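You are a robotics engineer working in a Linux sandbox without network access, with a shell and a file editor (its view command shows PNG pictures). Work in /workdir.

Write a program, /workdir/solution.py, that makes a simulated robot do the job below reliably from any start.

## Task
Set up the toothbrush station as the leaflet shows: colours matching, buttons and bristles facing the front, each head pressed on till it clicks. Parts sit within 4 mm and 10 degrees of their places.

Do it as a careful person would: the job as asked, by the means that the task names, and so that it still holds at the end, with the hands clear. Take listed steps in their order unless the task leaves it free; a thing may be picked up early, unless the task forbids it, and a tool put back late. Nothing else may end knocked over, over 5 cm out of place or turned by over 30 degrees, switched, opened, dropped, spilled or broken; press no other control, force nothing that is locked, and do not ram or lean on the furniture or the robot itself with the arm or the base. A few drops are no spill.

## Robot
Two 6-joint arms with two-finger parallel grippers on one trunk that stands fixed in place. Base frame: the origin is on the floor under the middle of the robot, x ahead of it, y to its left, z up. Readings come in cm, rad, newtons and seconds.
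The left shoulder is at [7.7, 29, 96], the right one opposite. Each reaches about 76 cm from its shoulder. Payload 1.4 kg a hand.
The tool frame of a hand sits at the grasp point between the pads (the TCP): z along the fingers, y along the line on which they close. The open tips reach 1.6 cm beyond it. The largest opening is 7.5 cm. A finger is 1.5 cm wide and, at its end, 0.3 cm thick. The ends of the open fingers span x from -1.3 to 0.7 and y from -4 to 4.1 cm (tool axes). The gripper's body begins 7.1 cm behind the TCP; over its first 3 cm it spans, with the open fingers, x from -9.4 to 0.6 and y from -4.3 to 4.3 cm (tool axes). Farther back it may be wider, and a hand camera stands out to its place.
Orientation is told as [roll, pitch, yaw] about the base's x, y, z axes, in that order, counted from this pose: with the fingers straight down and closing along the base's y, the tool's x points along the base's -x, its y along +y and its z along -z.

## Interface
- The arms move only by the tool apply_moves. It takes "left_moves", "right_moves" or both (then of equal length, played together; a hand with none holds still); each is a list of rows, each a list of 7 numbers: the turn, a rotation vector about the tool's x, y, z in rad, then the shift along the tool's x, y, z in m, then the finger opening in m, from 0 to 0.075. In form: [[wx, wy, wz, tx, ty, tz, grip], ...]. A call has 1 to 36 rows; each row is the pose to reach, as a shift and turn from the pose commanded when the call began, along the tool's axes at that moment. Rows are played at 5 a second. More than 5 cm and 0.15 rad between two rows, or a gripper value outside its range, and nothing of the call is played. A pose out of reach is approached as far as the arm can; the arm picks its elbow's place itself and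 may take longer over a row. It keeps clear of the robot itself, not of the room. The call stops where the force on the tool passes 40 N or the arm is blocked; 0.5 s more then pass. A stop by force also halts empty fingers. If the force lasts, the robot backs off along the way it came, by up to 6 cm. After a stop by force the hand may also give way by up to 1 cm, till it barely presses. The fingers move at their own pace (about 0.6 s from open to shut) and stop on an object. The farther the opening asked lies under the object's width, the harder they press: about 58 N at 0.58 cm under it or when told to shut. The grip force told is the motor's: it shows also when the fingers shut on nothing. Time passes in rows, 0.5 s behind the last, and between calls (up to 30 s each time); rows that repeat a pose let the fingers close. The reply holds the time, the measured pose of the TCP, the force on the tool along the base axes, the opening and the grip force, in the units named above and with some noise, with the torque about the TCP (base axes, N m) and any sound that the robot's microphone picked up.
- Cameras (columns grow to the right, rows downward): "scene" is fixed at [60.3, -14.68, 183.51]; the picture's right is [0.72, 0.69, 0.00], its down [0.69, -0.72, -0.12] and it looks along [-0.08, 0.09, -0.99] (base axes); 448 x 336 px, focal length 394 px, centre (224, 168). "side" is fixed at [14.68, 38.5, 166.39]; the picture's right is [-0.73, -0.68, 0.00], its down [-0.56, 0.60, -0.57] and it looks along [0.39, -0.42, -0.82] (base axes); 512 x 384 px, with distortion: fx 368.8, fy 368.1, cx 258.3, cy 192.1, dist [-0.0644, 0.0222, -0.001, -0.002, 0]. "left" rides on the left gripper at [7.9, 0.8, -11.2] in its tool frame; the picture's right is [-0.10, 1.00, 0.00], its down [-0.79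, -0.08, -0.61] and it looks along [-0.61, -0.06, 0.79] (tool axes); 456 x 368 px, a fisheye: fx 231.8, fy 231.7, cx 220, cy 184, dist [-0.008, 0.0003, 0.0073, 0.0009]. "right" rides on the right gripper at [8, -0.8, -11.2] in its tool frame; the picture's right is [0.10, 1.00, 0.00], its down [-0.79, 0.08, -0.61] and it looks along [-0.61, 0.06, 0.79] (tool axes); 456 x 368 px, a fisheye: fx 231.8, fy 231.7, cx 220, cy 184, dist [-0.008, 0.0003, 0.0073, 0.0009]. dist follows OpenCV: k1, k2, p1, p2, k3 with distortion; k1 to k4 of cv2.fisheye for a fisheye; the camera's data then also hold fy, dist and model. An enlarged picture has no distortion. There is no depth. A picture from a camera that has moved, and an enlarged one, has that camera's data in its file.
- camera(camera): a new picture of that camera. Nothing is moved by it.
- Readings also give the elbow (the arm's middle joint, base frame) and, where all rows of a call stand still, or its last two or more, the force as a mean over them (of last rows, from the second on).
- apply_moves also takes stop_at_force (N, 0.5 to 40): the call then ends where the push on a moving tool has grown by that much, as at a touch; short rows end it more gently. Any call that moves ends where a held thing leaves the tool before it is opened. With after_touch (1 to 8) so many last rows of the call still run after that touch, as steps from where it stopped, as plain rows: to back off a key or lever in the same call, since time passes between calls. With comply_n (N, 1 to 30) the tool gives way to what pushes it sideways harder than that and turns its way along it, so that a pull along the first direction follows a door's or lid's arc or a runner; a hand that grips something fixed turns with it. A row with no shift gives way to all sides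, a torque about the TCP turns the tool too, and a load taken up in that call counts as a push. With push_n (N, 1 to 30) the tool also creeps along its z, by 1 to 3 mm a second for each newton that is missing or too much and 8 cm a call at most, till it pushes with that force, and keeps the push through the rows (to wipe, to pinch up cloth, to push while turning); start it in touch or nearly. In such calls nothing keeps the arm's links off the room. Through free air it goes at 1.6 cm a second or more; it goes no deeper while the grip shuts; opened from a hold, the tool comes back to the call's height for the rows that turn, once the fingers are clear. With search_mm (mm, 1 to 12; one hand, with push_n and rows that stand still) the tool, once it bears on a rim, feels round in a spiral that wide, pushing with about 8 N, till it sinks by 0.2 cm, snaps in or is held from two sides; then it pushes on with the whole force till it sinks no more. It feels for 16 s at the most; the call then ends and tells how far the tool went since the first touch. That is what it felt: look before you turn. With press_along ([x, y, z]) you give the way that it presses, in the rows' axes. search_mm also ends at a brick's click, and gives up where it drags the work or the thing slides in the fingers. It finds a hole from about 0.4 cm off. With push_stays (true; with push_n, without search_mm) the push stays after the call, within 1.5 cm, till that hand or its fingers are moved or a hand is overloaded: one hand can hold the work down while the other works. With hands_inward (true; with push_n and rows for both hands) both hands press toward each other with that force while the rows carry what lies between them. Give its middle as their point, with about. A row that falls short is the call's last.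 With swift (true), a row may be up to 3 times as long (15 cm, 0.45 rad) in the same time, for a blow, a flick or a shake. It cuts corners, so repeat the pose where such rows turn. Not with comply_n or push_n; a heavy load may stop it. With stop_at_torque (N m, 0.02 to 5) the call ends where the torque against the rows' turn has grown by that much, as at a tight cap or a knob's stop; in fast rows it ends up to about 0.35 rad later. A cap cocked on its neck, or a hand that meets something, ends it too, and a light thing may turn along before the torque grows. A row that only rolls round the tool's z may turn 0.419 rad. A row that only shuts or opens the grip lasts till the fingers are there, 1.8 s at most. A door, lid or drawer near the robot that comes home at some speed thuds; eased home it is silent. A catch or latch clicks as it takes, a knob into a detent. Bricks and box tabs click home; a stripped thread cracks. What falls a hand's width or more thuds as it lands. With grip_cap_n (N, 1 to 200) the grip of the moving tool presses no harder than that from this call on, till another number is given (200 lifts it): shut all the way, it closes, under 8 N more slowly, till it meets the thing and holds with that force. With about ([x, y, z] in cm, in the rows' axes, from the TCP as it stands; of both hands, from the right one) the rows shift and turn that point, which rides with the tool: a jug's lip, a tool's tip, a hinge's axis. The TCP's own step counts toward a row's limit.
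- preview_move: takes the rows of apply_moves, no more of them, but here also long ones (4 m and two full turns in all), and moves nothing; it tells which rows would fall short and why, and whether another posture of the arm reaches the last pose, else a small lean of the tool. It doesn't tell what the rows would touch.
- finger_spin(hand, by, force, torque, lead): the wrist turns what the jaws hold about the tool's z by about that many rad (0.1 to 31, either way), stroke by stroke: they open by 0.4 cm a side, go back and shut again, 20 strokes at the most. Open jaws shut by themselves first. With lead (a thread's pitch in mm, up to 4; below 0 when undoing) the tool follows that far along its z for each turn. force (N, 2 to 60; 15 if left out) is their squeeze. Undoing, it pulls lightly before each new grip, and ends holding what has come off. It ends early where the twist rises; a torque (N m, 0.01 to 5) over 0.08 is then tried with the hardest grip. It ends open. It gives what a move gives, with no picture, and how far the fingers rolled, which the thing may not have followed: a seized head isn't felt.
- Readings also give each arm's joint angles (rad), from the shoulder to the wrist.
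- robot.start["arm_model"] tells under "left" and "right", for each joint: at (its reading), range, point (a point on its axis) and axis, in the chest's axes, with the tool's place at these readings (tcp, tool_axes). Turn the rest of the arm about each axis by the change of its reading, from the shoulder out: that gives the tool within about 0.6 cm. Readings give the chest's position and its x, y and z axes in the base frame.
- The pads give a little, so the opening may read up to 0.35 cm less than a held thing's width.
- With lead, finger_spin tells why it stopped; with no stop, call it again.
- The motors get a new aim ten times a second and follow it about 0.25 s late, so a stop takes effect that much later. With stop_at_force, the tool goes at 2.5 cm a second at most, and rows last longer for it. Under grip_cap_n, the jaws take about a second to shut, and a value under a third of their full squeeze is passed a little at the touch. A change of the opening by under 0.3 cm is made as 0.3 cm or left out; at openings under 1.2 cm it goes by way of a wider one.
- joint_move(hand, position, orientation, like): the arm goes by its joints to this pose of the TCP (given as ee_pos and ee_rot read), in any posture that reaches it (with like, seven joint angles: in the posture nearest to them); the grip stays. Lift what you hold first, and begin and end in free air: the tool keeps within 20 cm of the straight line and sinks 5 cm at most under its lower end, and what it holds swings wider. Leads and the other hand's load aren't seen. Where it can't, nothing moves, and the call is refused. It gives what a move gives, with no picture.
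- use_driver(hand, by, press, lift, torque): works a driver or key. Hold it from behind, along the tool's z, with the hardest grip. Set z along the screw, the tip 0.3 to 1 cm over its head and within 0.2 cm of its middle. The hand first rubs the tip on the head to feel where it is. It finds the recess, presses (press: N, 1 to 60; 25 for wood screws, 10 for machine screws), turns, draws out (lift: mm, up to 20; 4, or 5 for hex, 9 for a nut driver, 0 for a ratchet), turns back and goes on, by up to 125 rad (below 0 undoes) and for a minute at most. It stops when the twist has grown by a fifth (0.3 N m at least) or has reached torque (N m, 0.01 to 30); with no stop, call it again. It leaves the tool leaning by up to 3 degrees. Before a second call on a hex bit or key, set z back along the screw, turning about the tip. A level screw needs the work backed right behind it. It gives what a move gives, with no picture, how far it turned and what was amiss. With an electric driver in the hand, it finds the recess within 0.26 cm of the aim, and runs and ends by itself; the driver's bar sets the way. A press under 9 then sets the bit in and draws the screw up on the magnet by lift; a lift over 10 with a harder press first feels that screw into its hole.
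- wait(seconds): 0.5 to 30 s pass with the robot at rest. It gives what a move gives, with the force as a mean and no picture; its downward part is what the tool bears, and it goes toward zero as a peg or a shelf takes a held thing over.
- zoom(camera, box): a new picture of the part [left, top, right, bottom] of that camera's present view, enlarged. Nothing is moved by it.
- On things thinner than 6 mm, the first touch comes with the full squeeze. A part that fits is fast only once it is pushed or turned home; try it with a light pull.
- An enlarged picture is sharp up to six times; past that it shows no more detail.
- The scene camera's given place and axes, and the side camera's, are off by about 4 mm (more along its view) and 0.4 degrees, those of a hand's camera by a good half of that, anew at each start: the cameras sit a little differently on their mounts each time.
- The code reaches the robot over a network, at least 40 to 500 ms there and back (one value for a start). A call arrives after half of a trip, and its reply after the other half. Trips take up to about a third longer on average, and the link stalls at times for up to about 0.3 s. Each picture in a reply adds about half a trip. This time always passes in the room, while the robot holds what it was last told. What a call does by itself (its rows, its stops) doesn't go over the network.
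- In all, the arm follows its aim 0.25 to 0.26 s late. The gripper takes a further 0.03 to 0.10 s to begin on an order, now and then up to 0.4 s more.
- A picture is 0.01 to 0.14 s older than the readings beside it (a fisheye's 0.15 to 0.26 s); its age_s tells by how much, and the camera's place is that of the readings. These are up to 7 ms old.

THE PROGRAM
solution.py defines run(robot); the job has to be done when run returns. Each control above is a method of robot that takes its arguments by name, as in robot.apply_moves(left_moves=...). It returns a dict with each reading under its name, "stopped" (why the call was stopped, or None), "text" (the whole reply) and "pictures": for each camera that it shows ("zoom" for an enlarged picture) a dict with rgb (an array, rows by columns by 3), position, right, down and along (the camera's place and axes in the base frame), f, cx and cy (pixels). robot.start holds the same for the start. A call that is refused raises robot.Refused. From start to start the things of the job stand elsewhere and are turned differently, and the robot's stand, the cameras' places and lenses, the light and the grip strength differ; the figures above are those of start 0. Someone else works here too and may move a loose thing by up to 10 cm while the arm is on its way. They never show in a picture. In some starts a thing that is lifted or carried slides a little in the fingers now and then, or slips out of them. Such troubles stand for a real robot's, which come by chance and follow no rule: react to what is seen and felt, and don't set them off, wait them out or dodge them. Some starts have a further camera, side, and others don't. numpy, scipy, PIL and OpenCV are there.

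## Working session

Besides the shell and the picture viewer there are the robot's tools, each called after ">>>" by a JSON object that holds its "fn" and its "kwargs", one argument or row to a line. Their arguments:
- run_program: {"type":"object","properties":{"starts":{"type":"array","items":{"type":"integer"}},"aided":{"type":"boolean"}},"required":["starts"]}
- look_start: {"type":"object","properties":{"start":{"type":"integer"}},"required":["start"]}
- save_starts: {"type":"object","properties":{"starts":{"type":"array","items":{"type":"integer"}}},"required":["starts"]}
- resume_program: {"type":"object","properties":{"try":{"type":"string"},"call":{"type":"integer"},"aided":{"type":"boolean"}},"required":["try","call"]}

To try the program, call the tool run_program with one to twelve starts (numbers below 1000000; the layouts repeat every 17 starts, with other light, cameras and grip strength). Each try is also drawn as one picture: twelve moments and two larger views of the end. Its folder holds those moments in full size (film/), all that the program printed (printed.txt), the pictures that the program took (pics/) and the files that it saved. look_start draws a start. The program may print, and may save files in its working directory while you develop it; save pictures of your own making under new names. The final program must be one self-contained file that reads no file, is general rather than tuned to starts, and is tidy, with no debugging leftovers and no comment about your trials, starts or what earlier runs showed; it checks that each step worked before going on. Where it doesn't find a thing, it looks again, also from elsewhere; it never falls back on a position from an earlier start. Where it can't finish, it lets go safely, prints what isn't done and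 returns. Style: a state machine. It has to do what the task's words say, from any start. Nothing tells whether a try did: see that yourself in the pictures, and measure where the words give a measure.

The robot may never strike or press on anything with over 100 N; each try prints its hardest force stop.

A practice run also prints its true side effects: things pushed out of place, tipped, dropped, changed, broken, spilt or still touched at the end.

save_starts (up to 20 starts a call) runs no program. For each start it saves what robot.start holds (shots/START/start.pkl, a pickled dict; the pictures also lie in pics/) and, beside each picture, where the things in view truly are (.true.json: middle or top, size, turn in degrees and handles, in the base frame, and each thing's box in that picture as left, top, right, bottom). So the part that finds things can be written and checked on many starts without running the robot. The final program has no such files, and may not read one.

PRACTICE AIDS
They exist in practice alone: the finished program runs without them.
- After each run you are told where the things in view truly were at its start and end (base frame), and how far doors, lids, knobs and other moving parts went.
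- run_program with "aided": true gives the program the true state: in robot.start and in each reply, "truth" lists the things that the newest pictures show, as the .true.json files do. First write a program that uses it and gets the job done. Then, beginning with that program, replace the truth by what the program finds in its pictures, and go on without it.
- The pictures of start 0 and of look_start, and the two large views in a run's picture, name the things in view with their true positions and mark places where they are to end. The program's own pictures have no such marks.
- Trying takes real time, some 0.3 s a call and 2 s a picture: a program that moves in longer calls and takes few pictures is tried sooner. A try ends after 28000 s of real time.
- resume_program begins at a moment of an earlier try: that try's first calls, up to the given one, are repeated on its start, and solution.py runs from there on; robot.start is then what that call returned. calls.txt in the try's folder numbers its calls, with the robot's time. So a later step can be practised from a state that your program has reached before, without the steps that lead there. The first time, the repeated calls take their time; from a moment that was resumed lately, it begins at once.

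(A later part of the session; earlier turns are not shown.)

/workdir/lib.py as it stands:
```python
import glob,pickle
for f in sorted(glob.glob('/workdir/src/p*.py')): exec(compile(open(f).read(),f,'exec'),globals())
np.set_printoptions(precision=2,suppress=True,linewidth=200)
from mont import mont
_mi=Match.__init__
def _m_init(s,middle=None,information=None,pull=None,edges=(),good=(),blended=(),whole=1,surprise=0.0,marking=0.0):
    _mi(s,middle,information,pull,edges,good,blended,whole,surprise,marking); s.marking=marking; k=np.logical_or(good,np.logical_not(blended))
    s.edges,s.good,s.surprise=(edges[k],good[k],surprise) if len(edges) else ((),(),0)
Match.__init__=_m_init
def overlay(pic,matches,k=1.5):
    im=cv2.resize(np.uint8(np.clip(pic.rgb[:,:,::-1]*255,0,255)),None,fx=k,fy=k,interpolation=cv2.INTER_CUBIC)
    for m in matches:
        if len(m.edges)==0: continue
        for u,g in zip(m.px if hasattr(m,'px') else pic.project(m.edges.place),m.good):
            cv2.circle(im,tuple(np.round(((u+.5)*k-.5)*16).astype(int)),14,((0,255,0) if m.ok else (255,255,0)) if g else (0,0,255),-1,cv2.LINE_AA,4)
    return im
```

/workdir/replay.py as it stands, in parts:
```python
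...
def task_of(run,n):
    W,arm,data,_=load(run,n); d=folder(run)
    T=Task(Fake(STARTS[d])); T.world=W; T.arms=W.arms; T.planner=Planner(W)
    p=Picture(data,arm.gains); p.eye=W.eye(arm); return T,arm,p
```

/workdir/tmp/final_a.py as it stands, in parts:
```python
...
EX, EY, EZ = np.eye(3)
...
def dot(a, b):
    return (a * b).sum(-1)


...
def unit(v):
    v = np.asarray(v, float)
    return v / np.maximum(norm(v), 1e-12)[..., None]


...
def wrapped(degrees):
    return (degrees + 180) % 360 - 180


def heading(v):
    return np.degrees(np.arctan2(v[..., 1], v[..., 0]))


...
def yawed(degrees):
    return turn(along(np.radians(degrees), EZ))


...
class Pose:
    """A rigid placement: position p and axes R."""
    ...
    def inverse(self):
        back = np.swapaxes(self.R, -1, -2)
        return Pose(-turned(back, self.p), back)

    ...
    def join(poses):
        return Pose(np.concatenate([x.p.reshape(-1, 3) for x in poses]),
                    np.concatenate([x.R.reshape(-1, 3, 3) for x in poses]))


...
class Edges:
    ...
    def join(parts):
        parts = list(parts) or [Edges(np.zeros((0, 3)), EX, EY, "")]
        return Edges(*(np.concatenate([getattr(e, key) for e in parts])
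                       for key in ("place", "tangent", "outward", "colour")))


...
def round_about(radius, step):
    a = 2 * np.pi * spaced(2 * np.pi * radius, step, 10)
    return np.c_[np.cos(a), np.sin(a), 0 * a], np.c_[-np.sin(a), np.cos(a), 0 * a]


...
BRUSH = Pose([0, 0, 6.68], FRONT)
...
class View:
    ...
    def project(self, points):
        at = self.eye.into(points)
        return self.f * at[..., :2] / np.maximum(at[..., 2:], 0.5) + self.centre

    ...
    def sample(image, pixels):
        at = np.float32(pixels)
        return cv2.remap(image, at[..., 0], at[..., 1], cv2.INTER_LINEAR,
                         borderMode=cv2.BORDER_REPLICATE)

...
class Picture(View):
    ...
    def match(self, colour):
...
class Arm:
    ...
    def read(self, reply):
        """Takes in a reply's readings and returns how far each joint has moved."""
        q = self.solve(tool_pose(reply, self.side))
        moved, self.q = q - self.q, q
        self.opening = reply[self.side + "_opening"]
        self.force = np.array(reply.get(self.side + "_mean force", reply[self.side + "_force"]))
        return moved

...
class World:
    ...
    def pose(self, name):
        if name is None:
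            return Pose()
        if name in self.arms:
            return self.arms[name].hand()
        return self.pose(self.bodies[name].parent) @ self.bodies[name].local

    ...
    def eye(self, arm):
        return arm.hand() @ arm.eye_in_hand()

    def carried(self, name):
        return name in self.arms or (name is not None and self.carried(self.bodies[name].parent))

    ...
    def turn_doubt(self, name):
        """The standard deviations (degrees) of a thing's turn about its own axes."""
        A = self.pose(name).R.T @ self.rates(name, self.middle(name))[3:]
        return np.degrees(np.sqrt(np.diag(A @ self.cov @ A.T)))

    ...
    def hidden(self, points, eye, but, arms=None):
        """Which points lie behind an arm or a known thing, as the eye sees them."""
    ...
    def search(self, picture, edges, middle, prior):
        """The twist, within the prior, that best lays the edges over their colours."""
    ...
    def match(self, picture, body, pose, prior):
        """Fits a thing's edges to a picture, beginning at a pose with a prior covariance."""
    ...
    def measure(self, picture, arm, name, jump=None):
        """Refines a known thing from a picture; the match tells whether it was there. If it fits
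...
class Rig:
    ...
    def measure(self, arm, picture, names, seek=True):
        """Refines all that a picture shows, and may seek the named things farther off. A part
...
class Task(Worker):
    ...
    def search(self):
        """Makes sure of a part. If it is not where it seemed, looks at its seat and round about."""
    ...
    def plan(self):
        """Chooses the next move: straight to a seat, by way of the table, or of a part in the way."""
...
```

View /workdir/tmp/m.png

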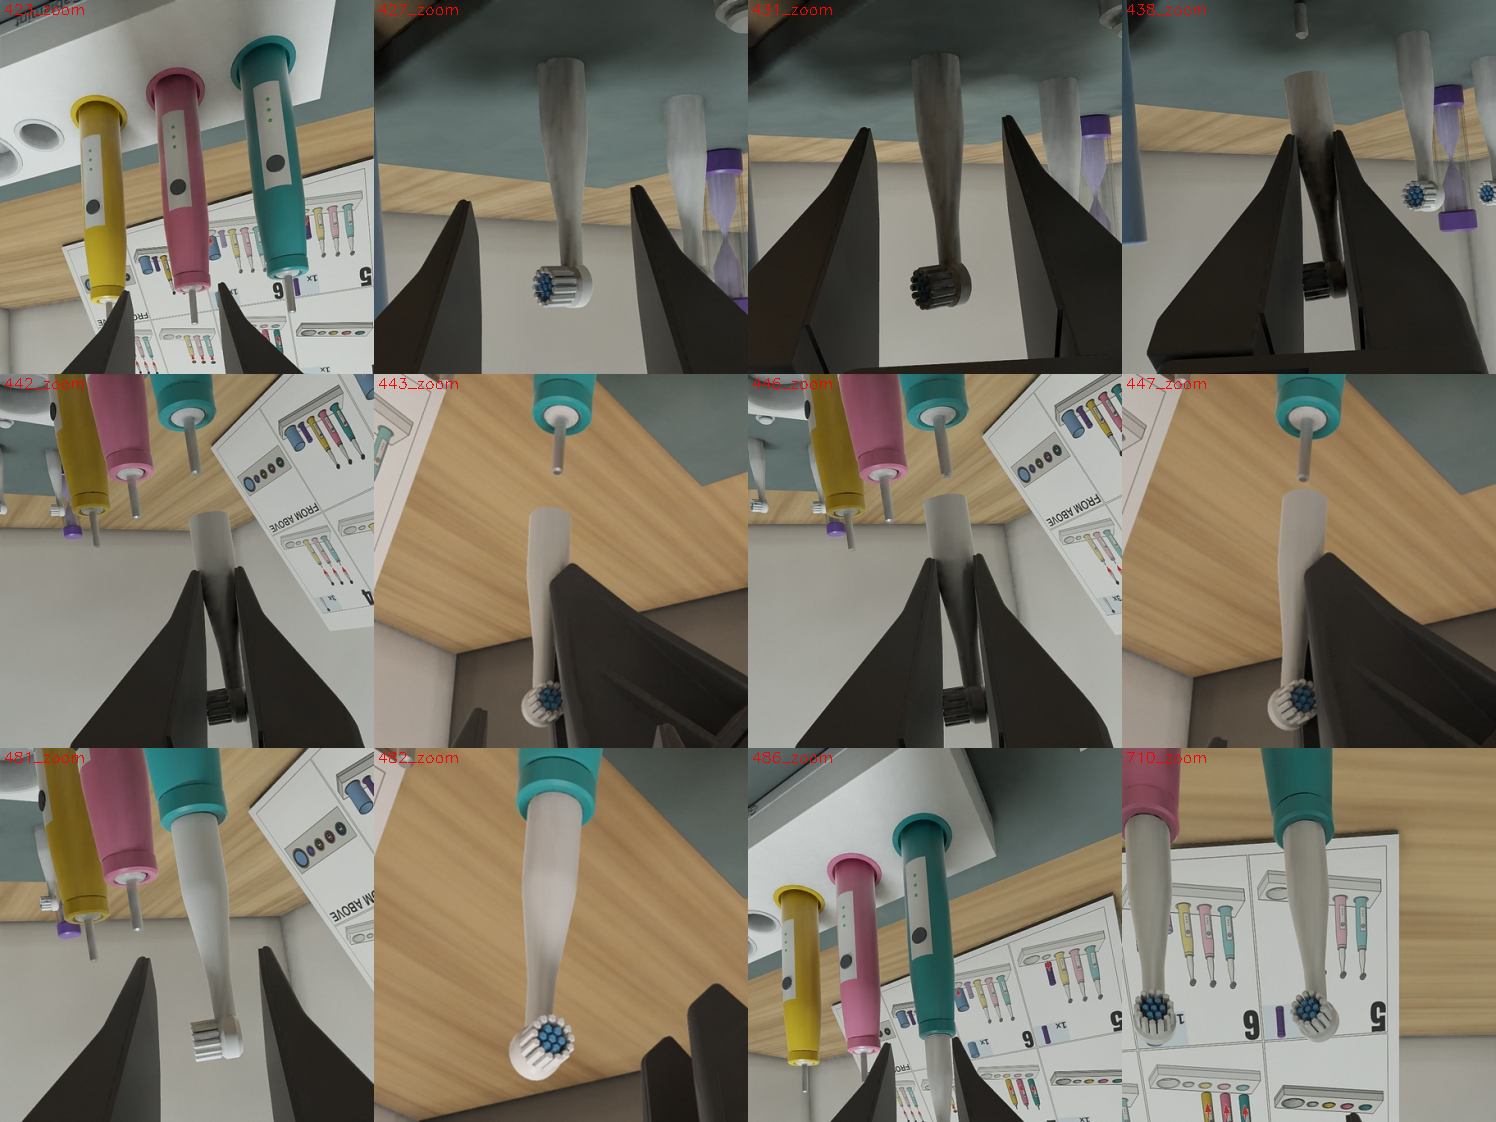

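```bash
cd /workdir && python3 - <<'E'
import glob,re
rows=[]
for d in sorted(glob.glob('runs/03[01]_start*')+glob.glob('runs/02[89]_start*')):
    L=open(d+'/log.txt').read().split('\n'); plan=None; st=None; lastalign=None
    for i,l in enumerate(L):
        if l.startswith('   plan'): plan=l.split()
        if l.startswith('== '): st=l.split()[1]
        if plan and plan[1].startswith('head') and l.startswith('v'):
            m=re.search(plan[1]+r' d\[[^\]]*\] T\[[^\]]*\] yaw (-?\d+)/(-?\d+)',l)
            if m and st=='ALIGN': lastalign=m.groups()
            if m and st=='RELEASE':
                rows.append((abs(float(plan[5][1:])),d[5:],' '.join(plan[1:6]),lastalign,m.groups())); st=None
rows.sort(reverse=True)
import collections,numpy as np
print(len(rows))
for r in rows[:32]: print(r)
by=collections.defaultdict(list)
for r in rows: by[r[0]].append(abs(int(r[4][1])))
for k in sorted(by): print(k,len(by[k]),np.mean(by[k]).round(1),max(by[k]))
E
```

```text
119
(260.0, '030_start79', 'head-y right h2.3 p95 y-260', ('1', '1'), ('-0', '0'))
(90.0, '029_start68', 'head-t right h1.9 p75 y90', ('-0', '-3'), ('-4', '-2'))
(80.0, '030_start84', 'head-y right h2.5 p25 y-80', ('1', '-175'), ('-178', '-174'))
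(70.0, '031_start93', 'head-t right h3.2 p60 y70', ('-0', '3'), ('4', '3'))
(70.0, '029_start76', 'head-t right h3.2 p60 y70', ('-3', '-17'), ('-4', '-13'))
(70.0, '028_start76', 'head-p right h3.0 p55 y70', ('-0', '2'), ('4', '3'))
(60.0, '031_start100', 'head-t left h3.0 p55 y-60', ('-0', '-1'), ('-3', '-1'))
(60.0, '030_start89', 'head-t right h3.4 p55 y60', ('-1', '-4'), ('-1', '-3'))
(60.0, '030_start80', 'head-p right h3.4 p55 y60', ('0', '4'), ('6', '5'))
(60.0, '028_start72', 'head-t right h3.4 p55 y60', ('-1', '1'), ('3', '2'))
(50.0, '031_start95', 'head-t right h3.2 p50 y50', ('-1', '0'), ('3', '2'))
(50.0, '031_start94', 'head-y left h3.2 p50 y-50', ('-2', '-4'), ('-3', '-3'))
(50.0, '031_start84', 'head-t left h3.2 p50 y-50', ('-1', '-6'), ('-4', '-4'))
(50.0, '031_start101', 'head-t left h3.2 p50 y-50', ('0', '-5'), ('-4', '-5'))
(50.0, '030_start89', 'head-p right h3.2 p50 y50', ('-4', '-5'), ('1', '-1'))
(50.0, '029_start77', 'head-p left h3.2 p50 y-50', ('-1', '-2'), ('-2', '-1'))
(50.0, '028_start78', 'head-t right h3.2 p50 y50', ('-0', '3'), ('5', '3'))
(50.0, '028_start72', 'head-p right h3.2 p50 y50', ('-1', '1'), ('4', '2'))
(50.0, '028_start67', 'head-t left h3.2 p50 y-50', ('0', '-1'), ('-2', '-1'))
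(30.0, '031_start96', 'head-y left h3.4 p55 y-30', ('-0', '-2'), ('-3', '-1'))
(30.0, '031_start94', 'head-t right h3.4 p55 y30', ('-0', '0'), ('1', '0'))
(30.0, '030_start86', 'head-t left h3.4 p55 y-30', ('0', '2'), ('0', '2'))
(30.0, '029_start77', 'head-y right h2.6 p20 y30', ('-0', '0'), ('2', '1'))
(30.0, '029_start77', 'head-t left h2.6 p20 y-30', ('-1', '-1'), ('-2', '-1'))
(20.0, '031_start99', 'head-y left h2.6 p20 y-20', ('-0', '0'), ('-1', '0'))
(20.0, '031_start98', 'head-y left h2.5 p30 y-20', ('-1', '-2'), ('-2', '-1'))
(20.0, '031_start97', 'head-y right h2.5 p30 y20', ('-0', '1'), ('2', '2'))
(20.0, '031_start95', 'head-p right h2.0 p35 y20', ('0', '0'), ('1', '0'))
(20.0, '031_start92', 'head-p right h2.5 p30 y20', ('1', '2'), ('2', '1'))
(20.0, '031_start91', 'head-y right h2.5 p30 y20', ('0', '0'), ('1', '0'))
(20.0, '031_start91', 'head-t left h2.5 p30 y-20', ('-1', '0'), ('-1', '0'))
(20.0, '030_start89', 'head-y right h2.5 p30 y20', ('-0', '2'), ('2', '2'))
0.0 9 3.9 17
10.0 64 4.3 98
20.0 22 1.2 5
30.0 5 1.0 2
50.0 9 2.4 5
60.0 4 2.8 5
70.0 3 6.3 13
80.0 1 174.0 174
90.0 1 2.0 2
260.0 1 0.0 0
```

```bash
cd /workdir && for s in 029_start76 031_start93 028_start76; do echo $s; awk '/plan head-.* y70/{p=1} p&&/^v|^==|held|misfit|grip_cap/{print} p&&/== PLAN/{exit}' runs/$s/log.txt | cut -c1-210; done; sed -n 1,200p src/p2_shapes.py | grep -n "BRUSH" ; grep -n "def head_shape" -A16 src/p2_shapes.py; grep -n "FINGER_\|def gripper_balls" -A3 src/p4_arm.py | head -70
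```

```text
029_start76
== FETCH #467 head-t cpu128 real649
v106 #471 r f751 hand 0.04 0.31 board:1.00/1/21 *head-t:0.98/1/121 tH:0.96/2/24 pH:0.85/2/20 yH:0.96/3/25 ring-y:1.00/1/13 head-p:0.98/1/49 head-t d[ 0.1 -0.1  0.1] T[2 0 0] yaw 3/4 tilt 1/0
v107 #475 r f613 hand 0.07 0.07 *head-t:0.83/2/126 head-p:1.00/2/45 head-t d[-0.1  0.   0. ] T[2 0 0] yaw 3/4 tilt 0/0
  #479 t800 r n2 d0.00 g0.00 {'grip_cap_n': 200} [ 51.51 -27.61  78.69] F [ 2.5 -1.   0.6] op 1.29 53.2   
v108 #482 r f562 hand 0.21 0.22 board:1.00/2/14 *head-t:0.88/4/51 head-p:0.91/4/68 head-t d[-1.5  0.9  0.2] T[ 2 -1  0] yaw 27/6 tilt 0/1
   held [-0.96 -1.02  2.97] planned [-0.49 -1.35  3.23] [  0.42   0.64 -23.79]
== CARRY #482 head-t cpu130 real665
== ALIGN #484 head-t cpu130 real674
v109 #486 r f482 hand 0.18 0.10 *tH:1.00/2/29 *head-t:1.00/2/43 pH:1.00/0/19 ring-t:1.00/1/23 head-t d[-1.1  1.   1.1] T[ 2 -2  1] yaw 0/-20 tilt 1/2 tH d[ 0. -0. -0.] T[0 0 1] yaw -0/-1 tilt 0/0
v110 #487 l f935 hand 0.10 0.17 *tH:0.97/1/29 *head-t:0.95/3/116 pH:1.00/1/50 yH:0.96/1/27 ring-t:0.92/1/24 ring-p:0.95/1/22 head-t d[-0.  0. -0.] T[ 2 -2  1] yaw -4/-20 tilt 1/2 tH d[ 0.  0. -0.] T[0 0 1] yaw 
v111 #490 r f521 hand 0.08 0.07 *tH:0.97/2/33 *head-t:1.00/1/48 pH:0.96/1/23 ring-t:1.00/3/23 head-t d[-0.2  0.3  0.7] T[ 2 -1  2] yaw -1/-17 tilt 0/1 tH d[ 0.  0. -0.] T[0 0 1] yaw 0/-1 tilt 0/0
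v112 #491 l f1020 hand 0.02 0.04 *tH:0.94/0/33 *head-t:0.94/3/120 pH:1.00/1/52 yH:1.00/1/15 ring-t:0.92/1/25 ring-p:0.96/0/23 head-t d[ 0.   0.2 -0.1] T[ 2 -1  2] yaw -3/-17 tilt 0/1 tH d[ 0.  0. -0.] T[0 0 1] 
   misfit [0.3  2.86 0.27] [ 2.81 -0.87 28.56] doubt 0.28  True
== INSERT #491 head-t cpu132 real688
   misfit [0.29 1.55 0.89] [ 2.05  2.   15.54] doubt 0.74  True
== PRESS #510 head-t cpu132 real712
   misfit [0.12 0.25 0.18] [-0.71  1.01  2.54] doubt 0.76 snap True
== RELEASE #519 head-t cpu132 real726
  #521 t855 r n2 d0.00 g2.64 {'grip_cap_n': 200} [56.66  8.15 93.86] F [-1.3  0.2 -1. ] op 2.68 0.0   
v113 #524 r f827 hand 0.14 0.13 *tH:1.00/1/12 *head-t:0.96/2/171 pH:1.00/2/45 ring-t:1.00/2/18 ring-p:1.00/1/18 head-t d[-0.1 -1.   0.3] T[ 2 -1  0] yaw -4/-13 tilt 0/0 tH d[ 0.3 -0.9  0. ] T[ 0 -1  1] yaw -1/0
v114 #525 l f1319 hand 0.08 0.09 *tH:0.00/0/0 *head-t:0.88/4/179 pH:0.98/1/52 ring-t:1.00/2/24 ring-p:0.95/1/19 head-t d[0.7 1.  0. ] T[ 2 -1  0] yaw -7/-13 tilt 0/0 tH d[0.5 0.9 0. ] T[1 0 1] yaw -2/0 tilt 0/0
   misfit [0.04 0.04 0.2 ] [-0.42 -0.07  0.36] doubt 0.26 snap True
== REVIEW #525 tH cpu133 real732
v115 #529 l f424 hand 0.11 0.13 station:0.88/1/100 board:1.00/1/17 *tH:0.71/6/134 pH:0.91/1/88 yH:0.89/1/94 ring-t:0.89/1/9 ring-p:0.86/1/7 ring-y:0.92/1/13 head-t:0.98/1/41 tH d[-0.1 -0.9 -0.2] T[ 0 -1  1] yaw
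== PLAN #529  cpu135 real738
031_start93
== FETCH #459 head-t cpu117 real824
v102 #463 r f755 hand 0.08 0.44 board:1.00/2/23 *head-t:1.00/2/120 tH:0.96/2/24 pH:0.90/2/21 yH:1.00/2/23 ring-y:1.00/1/14 head-p:0.96/1/49 head-t d[-0.1 -0.   0.1] T[2 0 0] yaw 4/4 tilt 1/0
v103 #467 r f622 hand 0.04 0.10 *head-t:0.96/1/124 tH:0.83/1/12 yH:1.00/1/13 head-p:1.00/1/42 head-t d[-0.  -0.   0.1] T[2 0 0] yaw 4/4 tilt 0/0
  #471 t805 r n2 d0.00 g0.00 {'grip_cap_n': 200} [ 51.5  -27.77  79.05] F [ 1.9 -0.3  0.2] op 1.15 53.2   
v104 #474 r f573 hand 0.16 0.37 board:0.95/4/21 *head-t:1.00/1/52 head-p:0.91/1/67 head-t d[-0.5  0.2 -0.3] T[ 2 -1  0] yaw 3/7 tilt 1/1
   held [-0.51 -1.41  3.23] planned [-0.49 -1.35  3.23] [ 0.23 -0.07  0.43]
== CARRY #474 head-t cpu119 real839
== ALIGN #476 head-t cpu119 real845
v105 #478 r f487 hand 0.12 0.05 *tH:1.00/1/28 *head-t:1.00/1/41 pH:1.00/0/14 ring-t:1.00/1/22 head-t d[-0.6  0.5  0.9] T[ 3 -1  1] yaw 0/4 tilt 0/1 tH d[-0. -0. -0.] T[ 0 -1  1] yaw -0/-1 tilt 0/0
v106 #479 l f652 hand 0.10 0.08 *tH:0.96/1/27 *head-t:0.96/2/109 pH:1.00/1/33 ring-t:0.95/1/21 ring-p:1.00/1/17 head-t d[ 0.2  1.  -0.2] T[3 0 1] yaw 1/4 tilt 0/1 tH d[-0. -0. -0.] T[ 0 -1  1] yaw -0/-1 tilt 0/
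v107 #482 r f549 hand 0.12 0.17 *tH:1.00/3/38 *head-t:1.00/1/48 pH:1.00/1/23 ring-t:1.00/1/24 head-t d[-0.3 -0.2 -1.2] T[ 3 -1  1] yaw -0/3 tilt 1/0 tH d[-0.  0.  0.] T[ 0 -1  1] yaw -0/-1 tilt 0/0
v108 #483 l f745 hand 0.01 0.03 *tH:0.90/0/30 *head-t:0.97/2/119 pH:1.00/1/31 ring-t:0.96/1/23 ring-p:1.00/0/13 head-t d[ 0.1  0.4 -0.1] T[ 3 -1  1] yaw -0/3 tilt 1/0 tH d[-0. -0.  0.] T[ 0 -1  1] yaw -0/-1 til
   misfit [0.11 2.61 0.69] [-1.01 -0.37 26.06] doubt 0.29  True
== INSERT #483 head-t cpu120 real854
   misfit [0.31 1.3  0.97] [ 2.62  1.73 13.02] doubt 0.66  True
== PRESS #498 head-t cpu120 real870
   misfit [ 0.04 -0.1   0.11] [-0.29 -0.27 -0.98] doubt 0.78 snap True
== RELEASE #507 head-t cpu121 real884
  #509 t856 r n2 d0.00 g2.64 {'grip_cap_n': 200} [56.89  7.58 94.13] F [-2.8 -1.1 -0.6] op 2.65 0.1   
v109 #512 r f850 hand 0.07 0.04 *tH:0.00/0/0 *head-t:1.00/3/133 pH:1.00/1/44 ring-t:1.00/1/18 ring-p:1.00/1/15 head-t d[ 0.2 -1.6  0. ] T[ 1 -2  0] yaw 4/3 tilt 0/0 tH d[ 0.4 -1.   0. ] T[ 0 -2  1] yaw 1/1 tilt
v110 #513 l f943 hand 0.05 0.05 *tH:0.00/0/0 *head-t:0.95/3/173 ring-t:0.96/1/23 ring-p:1.00/1/13 head-t d[0.4 1.2 0.1] T[ 2 -1  0] yaw 2/3 tilt 1/0 tH d[ 0.1  0.5 -0. ] T[ 0 -1  1] yaw 0/1 tilt 0/0
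   misfit [0.04 0.01 0.51] [-0.2   0.32  0.13] doubt 0.26 snap True
== REVIEW #513 tH cpu121 real890
v111 #517 l f416 hand 0.15 0.24 station:0.89/2/99 board:1.00/1/17 *tH:0.73/1/136 pH:0.93/2/86 yH:0.91/1/91 ring-t:1.00/1/10 head-t:0.97/1/39 tH d[0.3 0.2 0.1] T[ 0 -1  1] yaw 0/1 tilt 0/0
== PLAN #517  cpu123 real898
028_start76
== FETCH #553 head-p cpu120 real797
v131 #557 r f747 hand 0.07 0.25 board:1.00/1/26 *head-p:0.99/0/123 tH:1.00/2/13 pH:1.00/2/14 head-t:0.98/1/46 yH:1.00/1/39 head-p d[0.1 0.  0. ] T[2 0 0] yaw 3/4 tilt 0/0
v132 #561 r f609 hand 0.04 0.09 *head-p:0.84/1/126 pH:0.92/1/13 head-t:1.00/1/42 yH:0.93/1/14 head-p d[-0. -0.  0.] T[2 0 0] yaw 3/4 tilt 0/0
  #565 t936 r n2 d0.00 g0.00 {'grip_cap_n': 200} [ 51.56 -27.52  78.5 ] F [1.4 1.2 1.4] op 1.27 52.7   
v133 #568 r f562 hand 0.18 0.41 board:0.92/4/24 *head-p:0.98/3/48 head-t:0.93/2/69 head-p d[-0.4  0.4 -0.4] T[ 1 -1  0] yaw 2/10 tilt 2/3
   held [-0.48 -1.32  2.82] planned [-0.49 -1.34  3.  ] [ 0.71 -0.68  1.  ]
== CARRY #568 head-p cpu121 real810
== ALIGN #570 head-p cpu122 real816
v134 #572 r f498 hand 0.11 0.09 board:1.00/1/21 *pH:0.97/1/29 *head-p:1.00/2/42 tH:0.94/1/34 ring-t:1.00/1/13 ring-p:1.00/1/22 yH:1.00/0/15 head-p d[-0.4 -0.7  1.1] T[ 3 -2  1] yaw 0/8 tilt 0/1 pH d[-0.1 -0.  -
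v135 #573 l f659 hand 0.18 0.15 *pH:0.96/2/26 *head-p:0.93/3/107 tH:1.00/0/25 ring-t:1.00/1/19 ring-p:1.00/1/20 ring-y:0.94/1/18 yH:0.97/1/34 head-p d[ 0.2  1.2 -0.2] T[ 3 -1  0] yaw 6/8 tilt 1/1 pH d[-0.1 -0. 
v136 #576 r f531 hand 0.26 0.20 board:1.00/2/14 *pH:0.89/3/36 *head-p:1.00/1/48 tH:0.97/1/39 ring-t:0.89/1/18 ring-p:0.96/1/26 yH:1.00/1/23 head-p d[ 1.5 -1.9 -1.3] T[ 2 -1  1] yaw -1/2 tilt 1/0 pH d[-0.  0. -0
v137 #577 l f717 hand 0.02 0.03 *pH:1.00/1/28 *head-p:0.95/2/111 tH:0.96/1/25 ring-t:1.00/1/14 ring-p:1.00/1/24 ring-y:0.94/1/16 yH:1.00/0/30 head-p d[-0.   0.1 -0.1] T[ 2 -1  1] yaw -0/2 tilt 1/0 pH d[-0. -0. 
v138 #580 r f528 hand 0.08 0.08 board:1.00/1/13 *pH:1.00/1/35 *head-p:0.98/1/48 tH:0.97/1/40 ring-t:0.89/1/18 ring-p:1.00/0/24 yH:0.95/2/22 head-p d[ 0.1 -0.4 -0.6] T[ 2 -1  1] yaw -0/2 tilt 0/0 pH d[-0. -0. -0
v139 #581 l f717 hand 0.01 0.01 *pH:0.93/1/27 *head-p:0.89/2/115 tH:0.96/1/25 ring-t:1.00/1/14 ring-p:1.00/0/23 ring-y:0.94/0/16 yH:1.00/0/30 head-p d[ 0.1  0.3 -0. ] T[ 2 -1  1] yaw -0/2 tilt 0/0 pH d[-0. -0. 
   misfit [0.11 2.86 0.2 ] [ 1.11 -0.02 28.64] doubt 0.26  True
== INSERT #581 head-p cpu124 real833
   misfit [0.36 1.39 0.91] [ 3.05  1.85 13.86] doubt 0.57  True
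== PRESS #591 head-p cpu124 real843
   misfit [0.03 0.02 0.1 ] [-0.29  0.07  0.2 ] doubt 0.68 snap True
== RELEASE #600 head-p cpu124 real853
  #602 t985 r n2 d0.00 g2.64 {'grip_cap_n': 200} [56.86  2.79 93.61] F [-0.5 -0.1  0. ] op 2.67 0.1   
v140 #605 r f847 hand 0.12 0.18 *pH:0.00/0/0 *head-p:0.99/3/174 tH:1.00/1/44 ring-t:0.91/1/22 ring-p:1.00/1/20 ring-y:1.00/1/17 yH:1.00/1/36 head-p d[ 0.6 -0.8  0.4] T[ 2 -1  1] yaw 4/3 tilt 0/0 pH d[ 0.2 -0.4 
v141 #606 l f950 hand 0.02 0.03 *pH:0.00/0/0 *head-p:0.93/3/175 ring-p:1.00/0/21 ring-y:1.00/1/14 head-p d[0.2 0.7 0. ] T[ 3 -1  1] yaw 2/3 tilt 0/0 pH d[ 0.1  0.5 -0. ] T[-1 -1  1] yaw 0/1 tilt 0/0
   misfit [0.03 0.04 0.34] [ 0.17 -0.18  0.45] doubt 0.25 snap True
== REVIEW #606 pH cpu125 real858
v142 #610 l f418 hand 0.18 0.43 station:0.92/3/113 board:1.00/1/20 *pH:0.73/2/132 tH:0.77/2/162 ring-t:0.88/1/16 ring-p:1.00/1/11 ring-y:0.86/0/7 head-p:0.95/1/41 yH:0.95/1/91 pH d[ 0.2 -0.1  0. ] T[-1 -1  1] y
== PLAN #610  cpu126 real863
238:def head_shape(c):
239-    def tuft(_, step):
240-        return disc_edge(BRUSH @ Pose(1.1 * EZ), 0.4, "tuft", step / 2)
241-    return [Lathe([(0, 0, c), (0, 0.67, c), (0.05, 0.72, c), (2.2, 0.72, c), (5.0, 0.345, c),
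242-                   (6.3, 0.345, None), (6.3, 0, None)]),
243-            Lathe([(-0.32, 0, c), (-0.32, 0.51, c), (-0.17, 0.66, c), (0.27, 0.66, None), (0.27, 0.6, c),
244-                   (1.13, 0.6, None), (1.13, 0, None)], BRUSH),
245-            Print(tuft, -EX)]
246-
247-
248-def marks_of(kind, colour):
249-    """Points on a part's surface, with its normals, whose look tells which way the part faces."""
250-    if kind == "handle":
251-        angle, z = combinations(np.r_[-15, 0, 15, 45:316:18], np.arange(4.7, 8.2, 0.8))
252-        outward = -yawed(angle)[..., 0]
253-        return Edges(1.31 * outward + along(z, EZ), EZ, outward, np.where(angle < 30, "pale", colour))
254-    if kind == "head":
27:FINGER_BALLS = np.array([(x, thick / 2, z, thick / 2) for z, back, thick in FINGER for x in
28-                         np.linspace(back + thick / 2, 0.7 - thick / 2, int(3.7 - back / 3))])
29-PALM_BALLS = np.array([(x, y, -7.7, 1.4) for x in (-8.2, -6.3, -4.4, -2.5, -0.6) for y in (-3, -1, 1, 3)]
30-                      + [(-4.4, 0, z, 3.2) for z in (-10.5, -13, -15.5, -18)] + [(-8.3, 0, -10.3, 1.9)])
--
32:FINGERS = slice(0, 2 * len(FINGER_BALLS))
33-
34-
35-def tool_pose(reply, side):
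--
171:    def gripper_balls(self, opening):
172-        """The gripper as balls (x, y, z, radius) in the tool's axes; the last is the camera."""
173:        finger = FINGER_BALLS + (0, opening / 2, 0, 0)
174-        return np.vstack([finger, finger * (1, -1, 1, 1), PALM_BALLS,
175-                          STALK_BALLS + (0, self.mount.p[1], 0, 0)])
176-
```

```bash
cd /workdir && cat replay.py; cat fl.py; sed -n 248,266p src/p2_shapes.py; grep -n "^BRUSH" src/*.py; cat src/p7_rig.py | sed -n '/def look/,$p'
```

```text
from lib import *
SHAPES=dict(PART_SHAPES,station=station_shape,board=lambda c:board_shape(),table=lambda c:[],leaflet=lambda c:leaflet_shape())
STARTS={}
def folder(run):
    a=str(run).split(':'); return glob.glob('/workdir/runs/%03d_start%s'%(int(a[0]),a[1] if len(a)>1 else '*'))[0]
def load(run,n):
    d=folder(run)
    if d not in STARTS: STARTS[d]=pickle.load(open(d+'/start.pkl','rb'))
    side,call,data,snap,truth=pickle.load(open(d+'/s%03d.pkl'%n,'rb'))
    data['rgb']=cv2.imread(d+'/s%03d.png'%n)[:,:,::-1].copy()
    arms={h:Arm(STARTS[d],h) for h in('left','right')}; W=World(arms)
    for h,(q,e,o) in snap['arms'].items(): arms[h].q,arms[h].errors,arms[h].opening=q,e,o; arms[h].grip=o
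    c=snap['cov'].astype(float); W.cov=(c+c.T)/2; W.slots=snap['slots']
    for name,kind,colour,parent,p,R,sure in snap['bodies']:
        b=Body(name,kind,SHAPES[kind](colour),colour); b.parent,b.local=parent,Pose(p,R); b.sure=sure; W.bodies[name]=b
    return W,arms[side],data,truth
class Fake:
    class Refused(Exception): pass
    def __init__(s,start): s.start=start
def task_of(run,n):
    W,arm,data,_=load(run,n); d=folder(run)
    T=Task(Fake(STARTS[d])); T.world=W; T.arms=W.arms; T.planner=Planner(W)
    p=Picture(data,arm.gains); p.eye=W.eye(arm); return T,arm,p
import sys,re,time
from replay import *
def short(n):
    w=n.split(); return w[0]+'-'+w[3][0] if len(w)>3 else w[0][0]+'H' if len(w)==2 else n
tot=0; t0=time.time()
for d in sorted(glob.glob('runs/%s_start*'%sys.argv[1]))[int(sys.argv[2])::2]:
    run='%d:%s'%(int(d[5:8]),d.split('start')[1]); st=''
    for l in open(d+'/log.txt'):
        if l.startswith('== '): st=l.split()[1]
        if not re.match(r'v\d\d\d',l): continue
        n=int(l[1:4])
        for s,q in re.findall(r'\*(head-.|.H):([\d.]+)/',l):
            e=re.search(r' %s d\[[^\]]*\] T\[([^\]]*)\] yaw (-?\d+)/(-?\d+) tilt (\d+)/(\d+)'%s,l)
            if not e or not(0.4<float(q)<0.85 or st=='SEARCH'): continue
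            T,arm,p=task_of(run,n); W=T.world; name=[k for k in W.bodies if short(k)==s]
            if not name: continue
            b=W.bodies[name[0]]; b.lead=26; b.gripped=b.local
            m=T.measure(arm,p,[b.name])[0]; P=W.pose('station').inverse()@W.pose(b.name); tot+=1
            y=heading(P.R[:,0]); old,true=int(e.group(2)),int(e.group(3))
            if int(e.group(5))<30 and (abs(wrapped(y-old))>12 or abs(wrapped(y-true))>15): print(run,st,'v%d'%n,s,'q',q,'-> %.2f'%m.quality,'yaw old',old,'new %.0f'%y,'true',true,'lead %.0f'%b.lead,'' if abs(wrapped(y-true))<15 else 'BAD' if abs(wrapped(old-true))<15 else 'still',flush=True)
print(tot,time.time()-t0)
def marks_of(kind, colour):
    """Points on a part's surface, with its normals, whose look tells which way the part faces."""
    if kind == "handle":
        angle, z = combinations(np.r_[-15, 0, 15, 45:316:18], np.arange(4.7, 8.2, 0.8))
        outward = -yawed(angle)[..., 0]
        return Edges(1.31 * outward + along(z, EZ), EZ, outward, np.where(angle < 30, "pale", colour))
    if kind == "head":
        around = round_about(0.6, 0.25)[0]
        sides = [Edges(r * around + z * EZ, EZ, around, look) for z, r, look in (
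            (0, 0.67, "smooth"), (0.5, 0.61, "rough"), (0.7, 0.61, "rough"), (0.9, 0.61, "rough"))]
        ends = [Edges(r * around[::k] + z * EZ, EX, np.sign(z) * EZ, look)
                for z, look in ((-0.33, "smooth"), (1.14, "rough")) for r, k in ((0.12, 5), (0.35, 2))]
        return Edges.join(sides + ends).placed(BRUSH)
    return Edges.join([])


def timer_shape(c):
    return [Lathe([(0, 0, "any"), (0, 0.98, c), (0.12, 1.1, c), (1.08, 1.1, c), (1.2, 1.0, None), (7.4, 1.0, c),
                   (7.52, 1.1, c), (8.48, 1.1, c), (8.6, 0.98, "any"), (8.6, 0, None)])]
src/p2_shapes.py:212:BRUSH = Pose([0, 0, 6.68], FRONT)
    def look(self, arm, points):
        """An enlarged picture of these points from a hand's camera, once the arms have come to rest."""
        if not self.steady:
            self.note(self.robot.wait(seconds=0.7))
            self.steady = True
        data = self.robot.zoom(camera=arm.side, box=arm.window(points))["pictures"]["zoom"]
        picture = Picture(data, arm.gains)
        q = arm.solve(picture.eye @ arm.mount.inverse())
        self.world.arm_moved(arm, q - arm.q)
        arm.q, picture.eye = q, self.world.eye(arm)
        return picture

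    def see(self, arm, names, margin=1.0, points=None, seek=True):
        """Pictures some things, or these points of them, and measures them. Returns their matches."""
        world = self.world
        if points is None:
            points = np.vstack([world.pose(name).out(world.bodies[name].skin) for name in names])
        margin += min(2.5 * world.doubt(names[0], arm.side, points.mean(0)), 3)
        return self.measure(arm, self.look(arm, star(points[:, None], margin).reshape(-1, 3)), names, seek)

    def freedom(self, body):
        if not body.loose:
            return SLIP if body.parent in self.arms else RATTLE
        return SLIDE + spread(0, [0, 0, 7], body.local.R) if body.sure else GUESS

    def measure(self, arm, picture, names, seek=True):
        """Refines all that a picture shows, and may seek the named things farther off. A part
        that is missing from it is no longer sure."""
        world, matches = self.world, {}
        bodies = [world.bodies["station"], world.bodies["board"]]
        for body in bodies + sorted(world.parts(), key=lambda part: part.name not in names):
            jump = self.freedom(body) if seek and body.name in names else None
            matches[body.name] = world.measure(picture, arm, body.name, jump)
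            if matches[body.name].absent and body.kind in LENGTH and not world.carried(body.name):
                body.sure = False
        return [matches[name] for name in names]
```

```bash
cd /workdir && cat > bt.py <<'E'
# bt.py part : for pictures of held heads (either camera): blue-middle score over spins, against the truth
import sys,re,time
from replay import *
def short(n):
    w=n.split(); return w[0]+'-'+w[3][0] if len(w)>3 else w[0][0]+'H' if len(w)==2 else n
out=[]
for d in sorted(glob.glob('runs/02[6-9]_start*')+glob.glob('runs/03[01]_start*'))[int(sys.argv[1])::2]:
    run='%d:%s'%(int(d[5:8]),d.split('start')[1]); st=''
    for l in open(d+'/log.txt'):
        if l.startswith('== '): st=l.split()[1]
        if not re.match(r'v\d\d\d',l) or st not in('FETCH','ALIGN'): continue
        n=int(l[1:4])
        for s,q in re.findall(r'\*(head-.):([\d.]+)/',l):
            e=re.search(r' %s d\[[^\]]*\] T\[([^\]]*)\] yaw (-?\d+)/(-?\d+) tilt (\d+)/(\d+)'%s,l)
            if not e or int(e.group(5))>15: continue
            try: T,arm,p=task_of(run,n)
            except Exception as x: continue
            W=T.world; name=[k for k in W.bodies if short(k)==s]
            if not name or not W.carried(name[0]): continue
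            b=W.bodies[name[0]]; b.lead=26; b.gripped=b.local; rec={}
            def bt(picture,name):
                return 0
            W.bristles_turn=bt
            m=T.measure(arm,p,[b.name])[0]
            if not m.ok: continue
            spins=np.arange(-45,46,3); brushes=W.pose(b.name)@Pose(R=yawed(spins))@BRUSH
            rgb=cv2.GaussianBlur(p.rgb,(0,0),1.5); blue=(rgb[...,2]-rgb[...,0])/(rgb.sum(2)+0.06); circle=round_about(1,0.3)[0]
            parts=[p.sample(blue,p.project(brushes.out(r*circle+EZ))).mean(1) for r in(0.15,0.3,0.55)]
            face=dot(brushes.axis,unit(p.eye.p-brushes.p))
            hid=W.hidden(brushes.out(1.1*EZ),p.eye.p,[b.name],[a for a in W.arms.values() if a.side!=b.parent] if b.parent==arm.side else None)
            y=heading((W.pose('station').inverse()@W.pose(b.name)).R[:,0])
            out.append(dict(run=run,n=n,st=st,own=b.parent==arm.side,parts=np.array(parts),face=face,hid=hid,need=wrapped(int(e.group(3))-y),doubt=W.turn_doubt(b.name)[2],q=m.quality,cnt=m.count))
pickle.dump(out,open('tmp/bt%s.pkl'%sys.argv[1],'wb'))
E
(timeout 560 python3 bt.py 0 & timeout 560 python3 bt.py 1; wait); ls -la tmp/bt*.pkl
```

```text
-rw-r--r-- 1 agent agent 356996 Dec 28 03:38 tmp/bt0.pkl
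-rw-r--r-- 1 agent agent 347819 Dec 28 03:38 tmp/bt1.pkl
```

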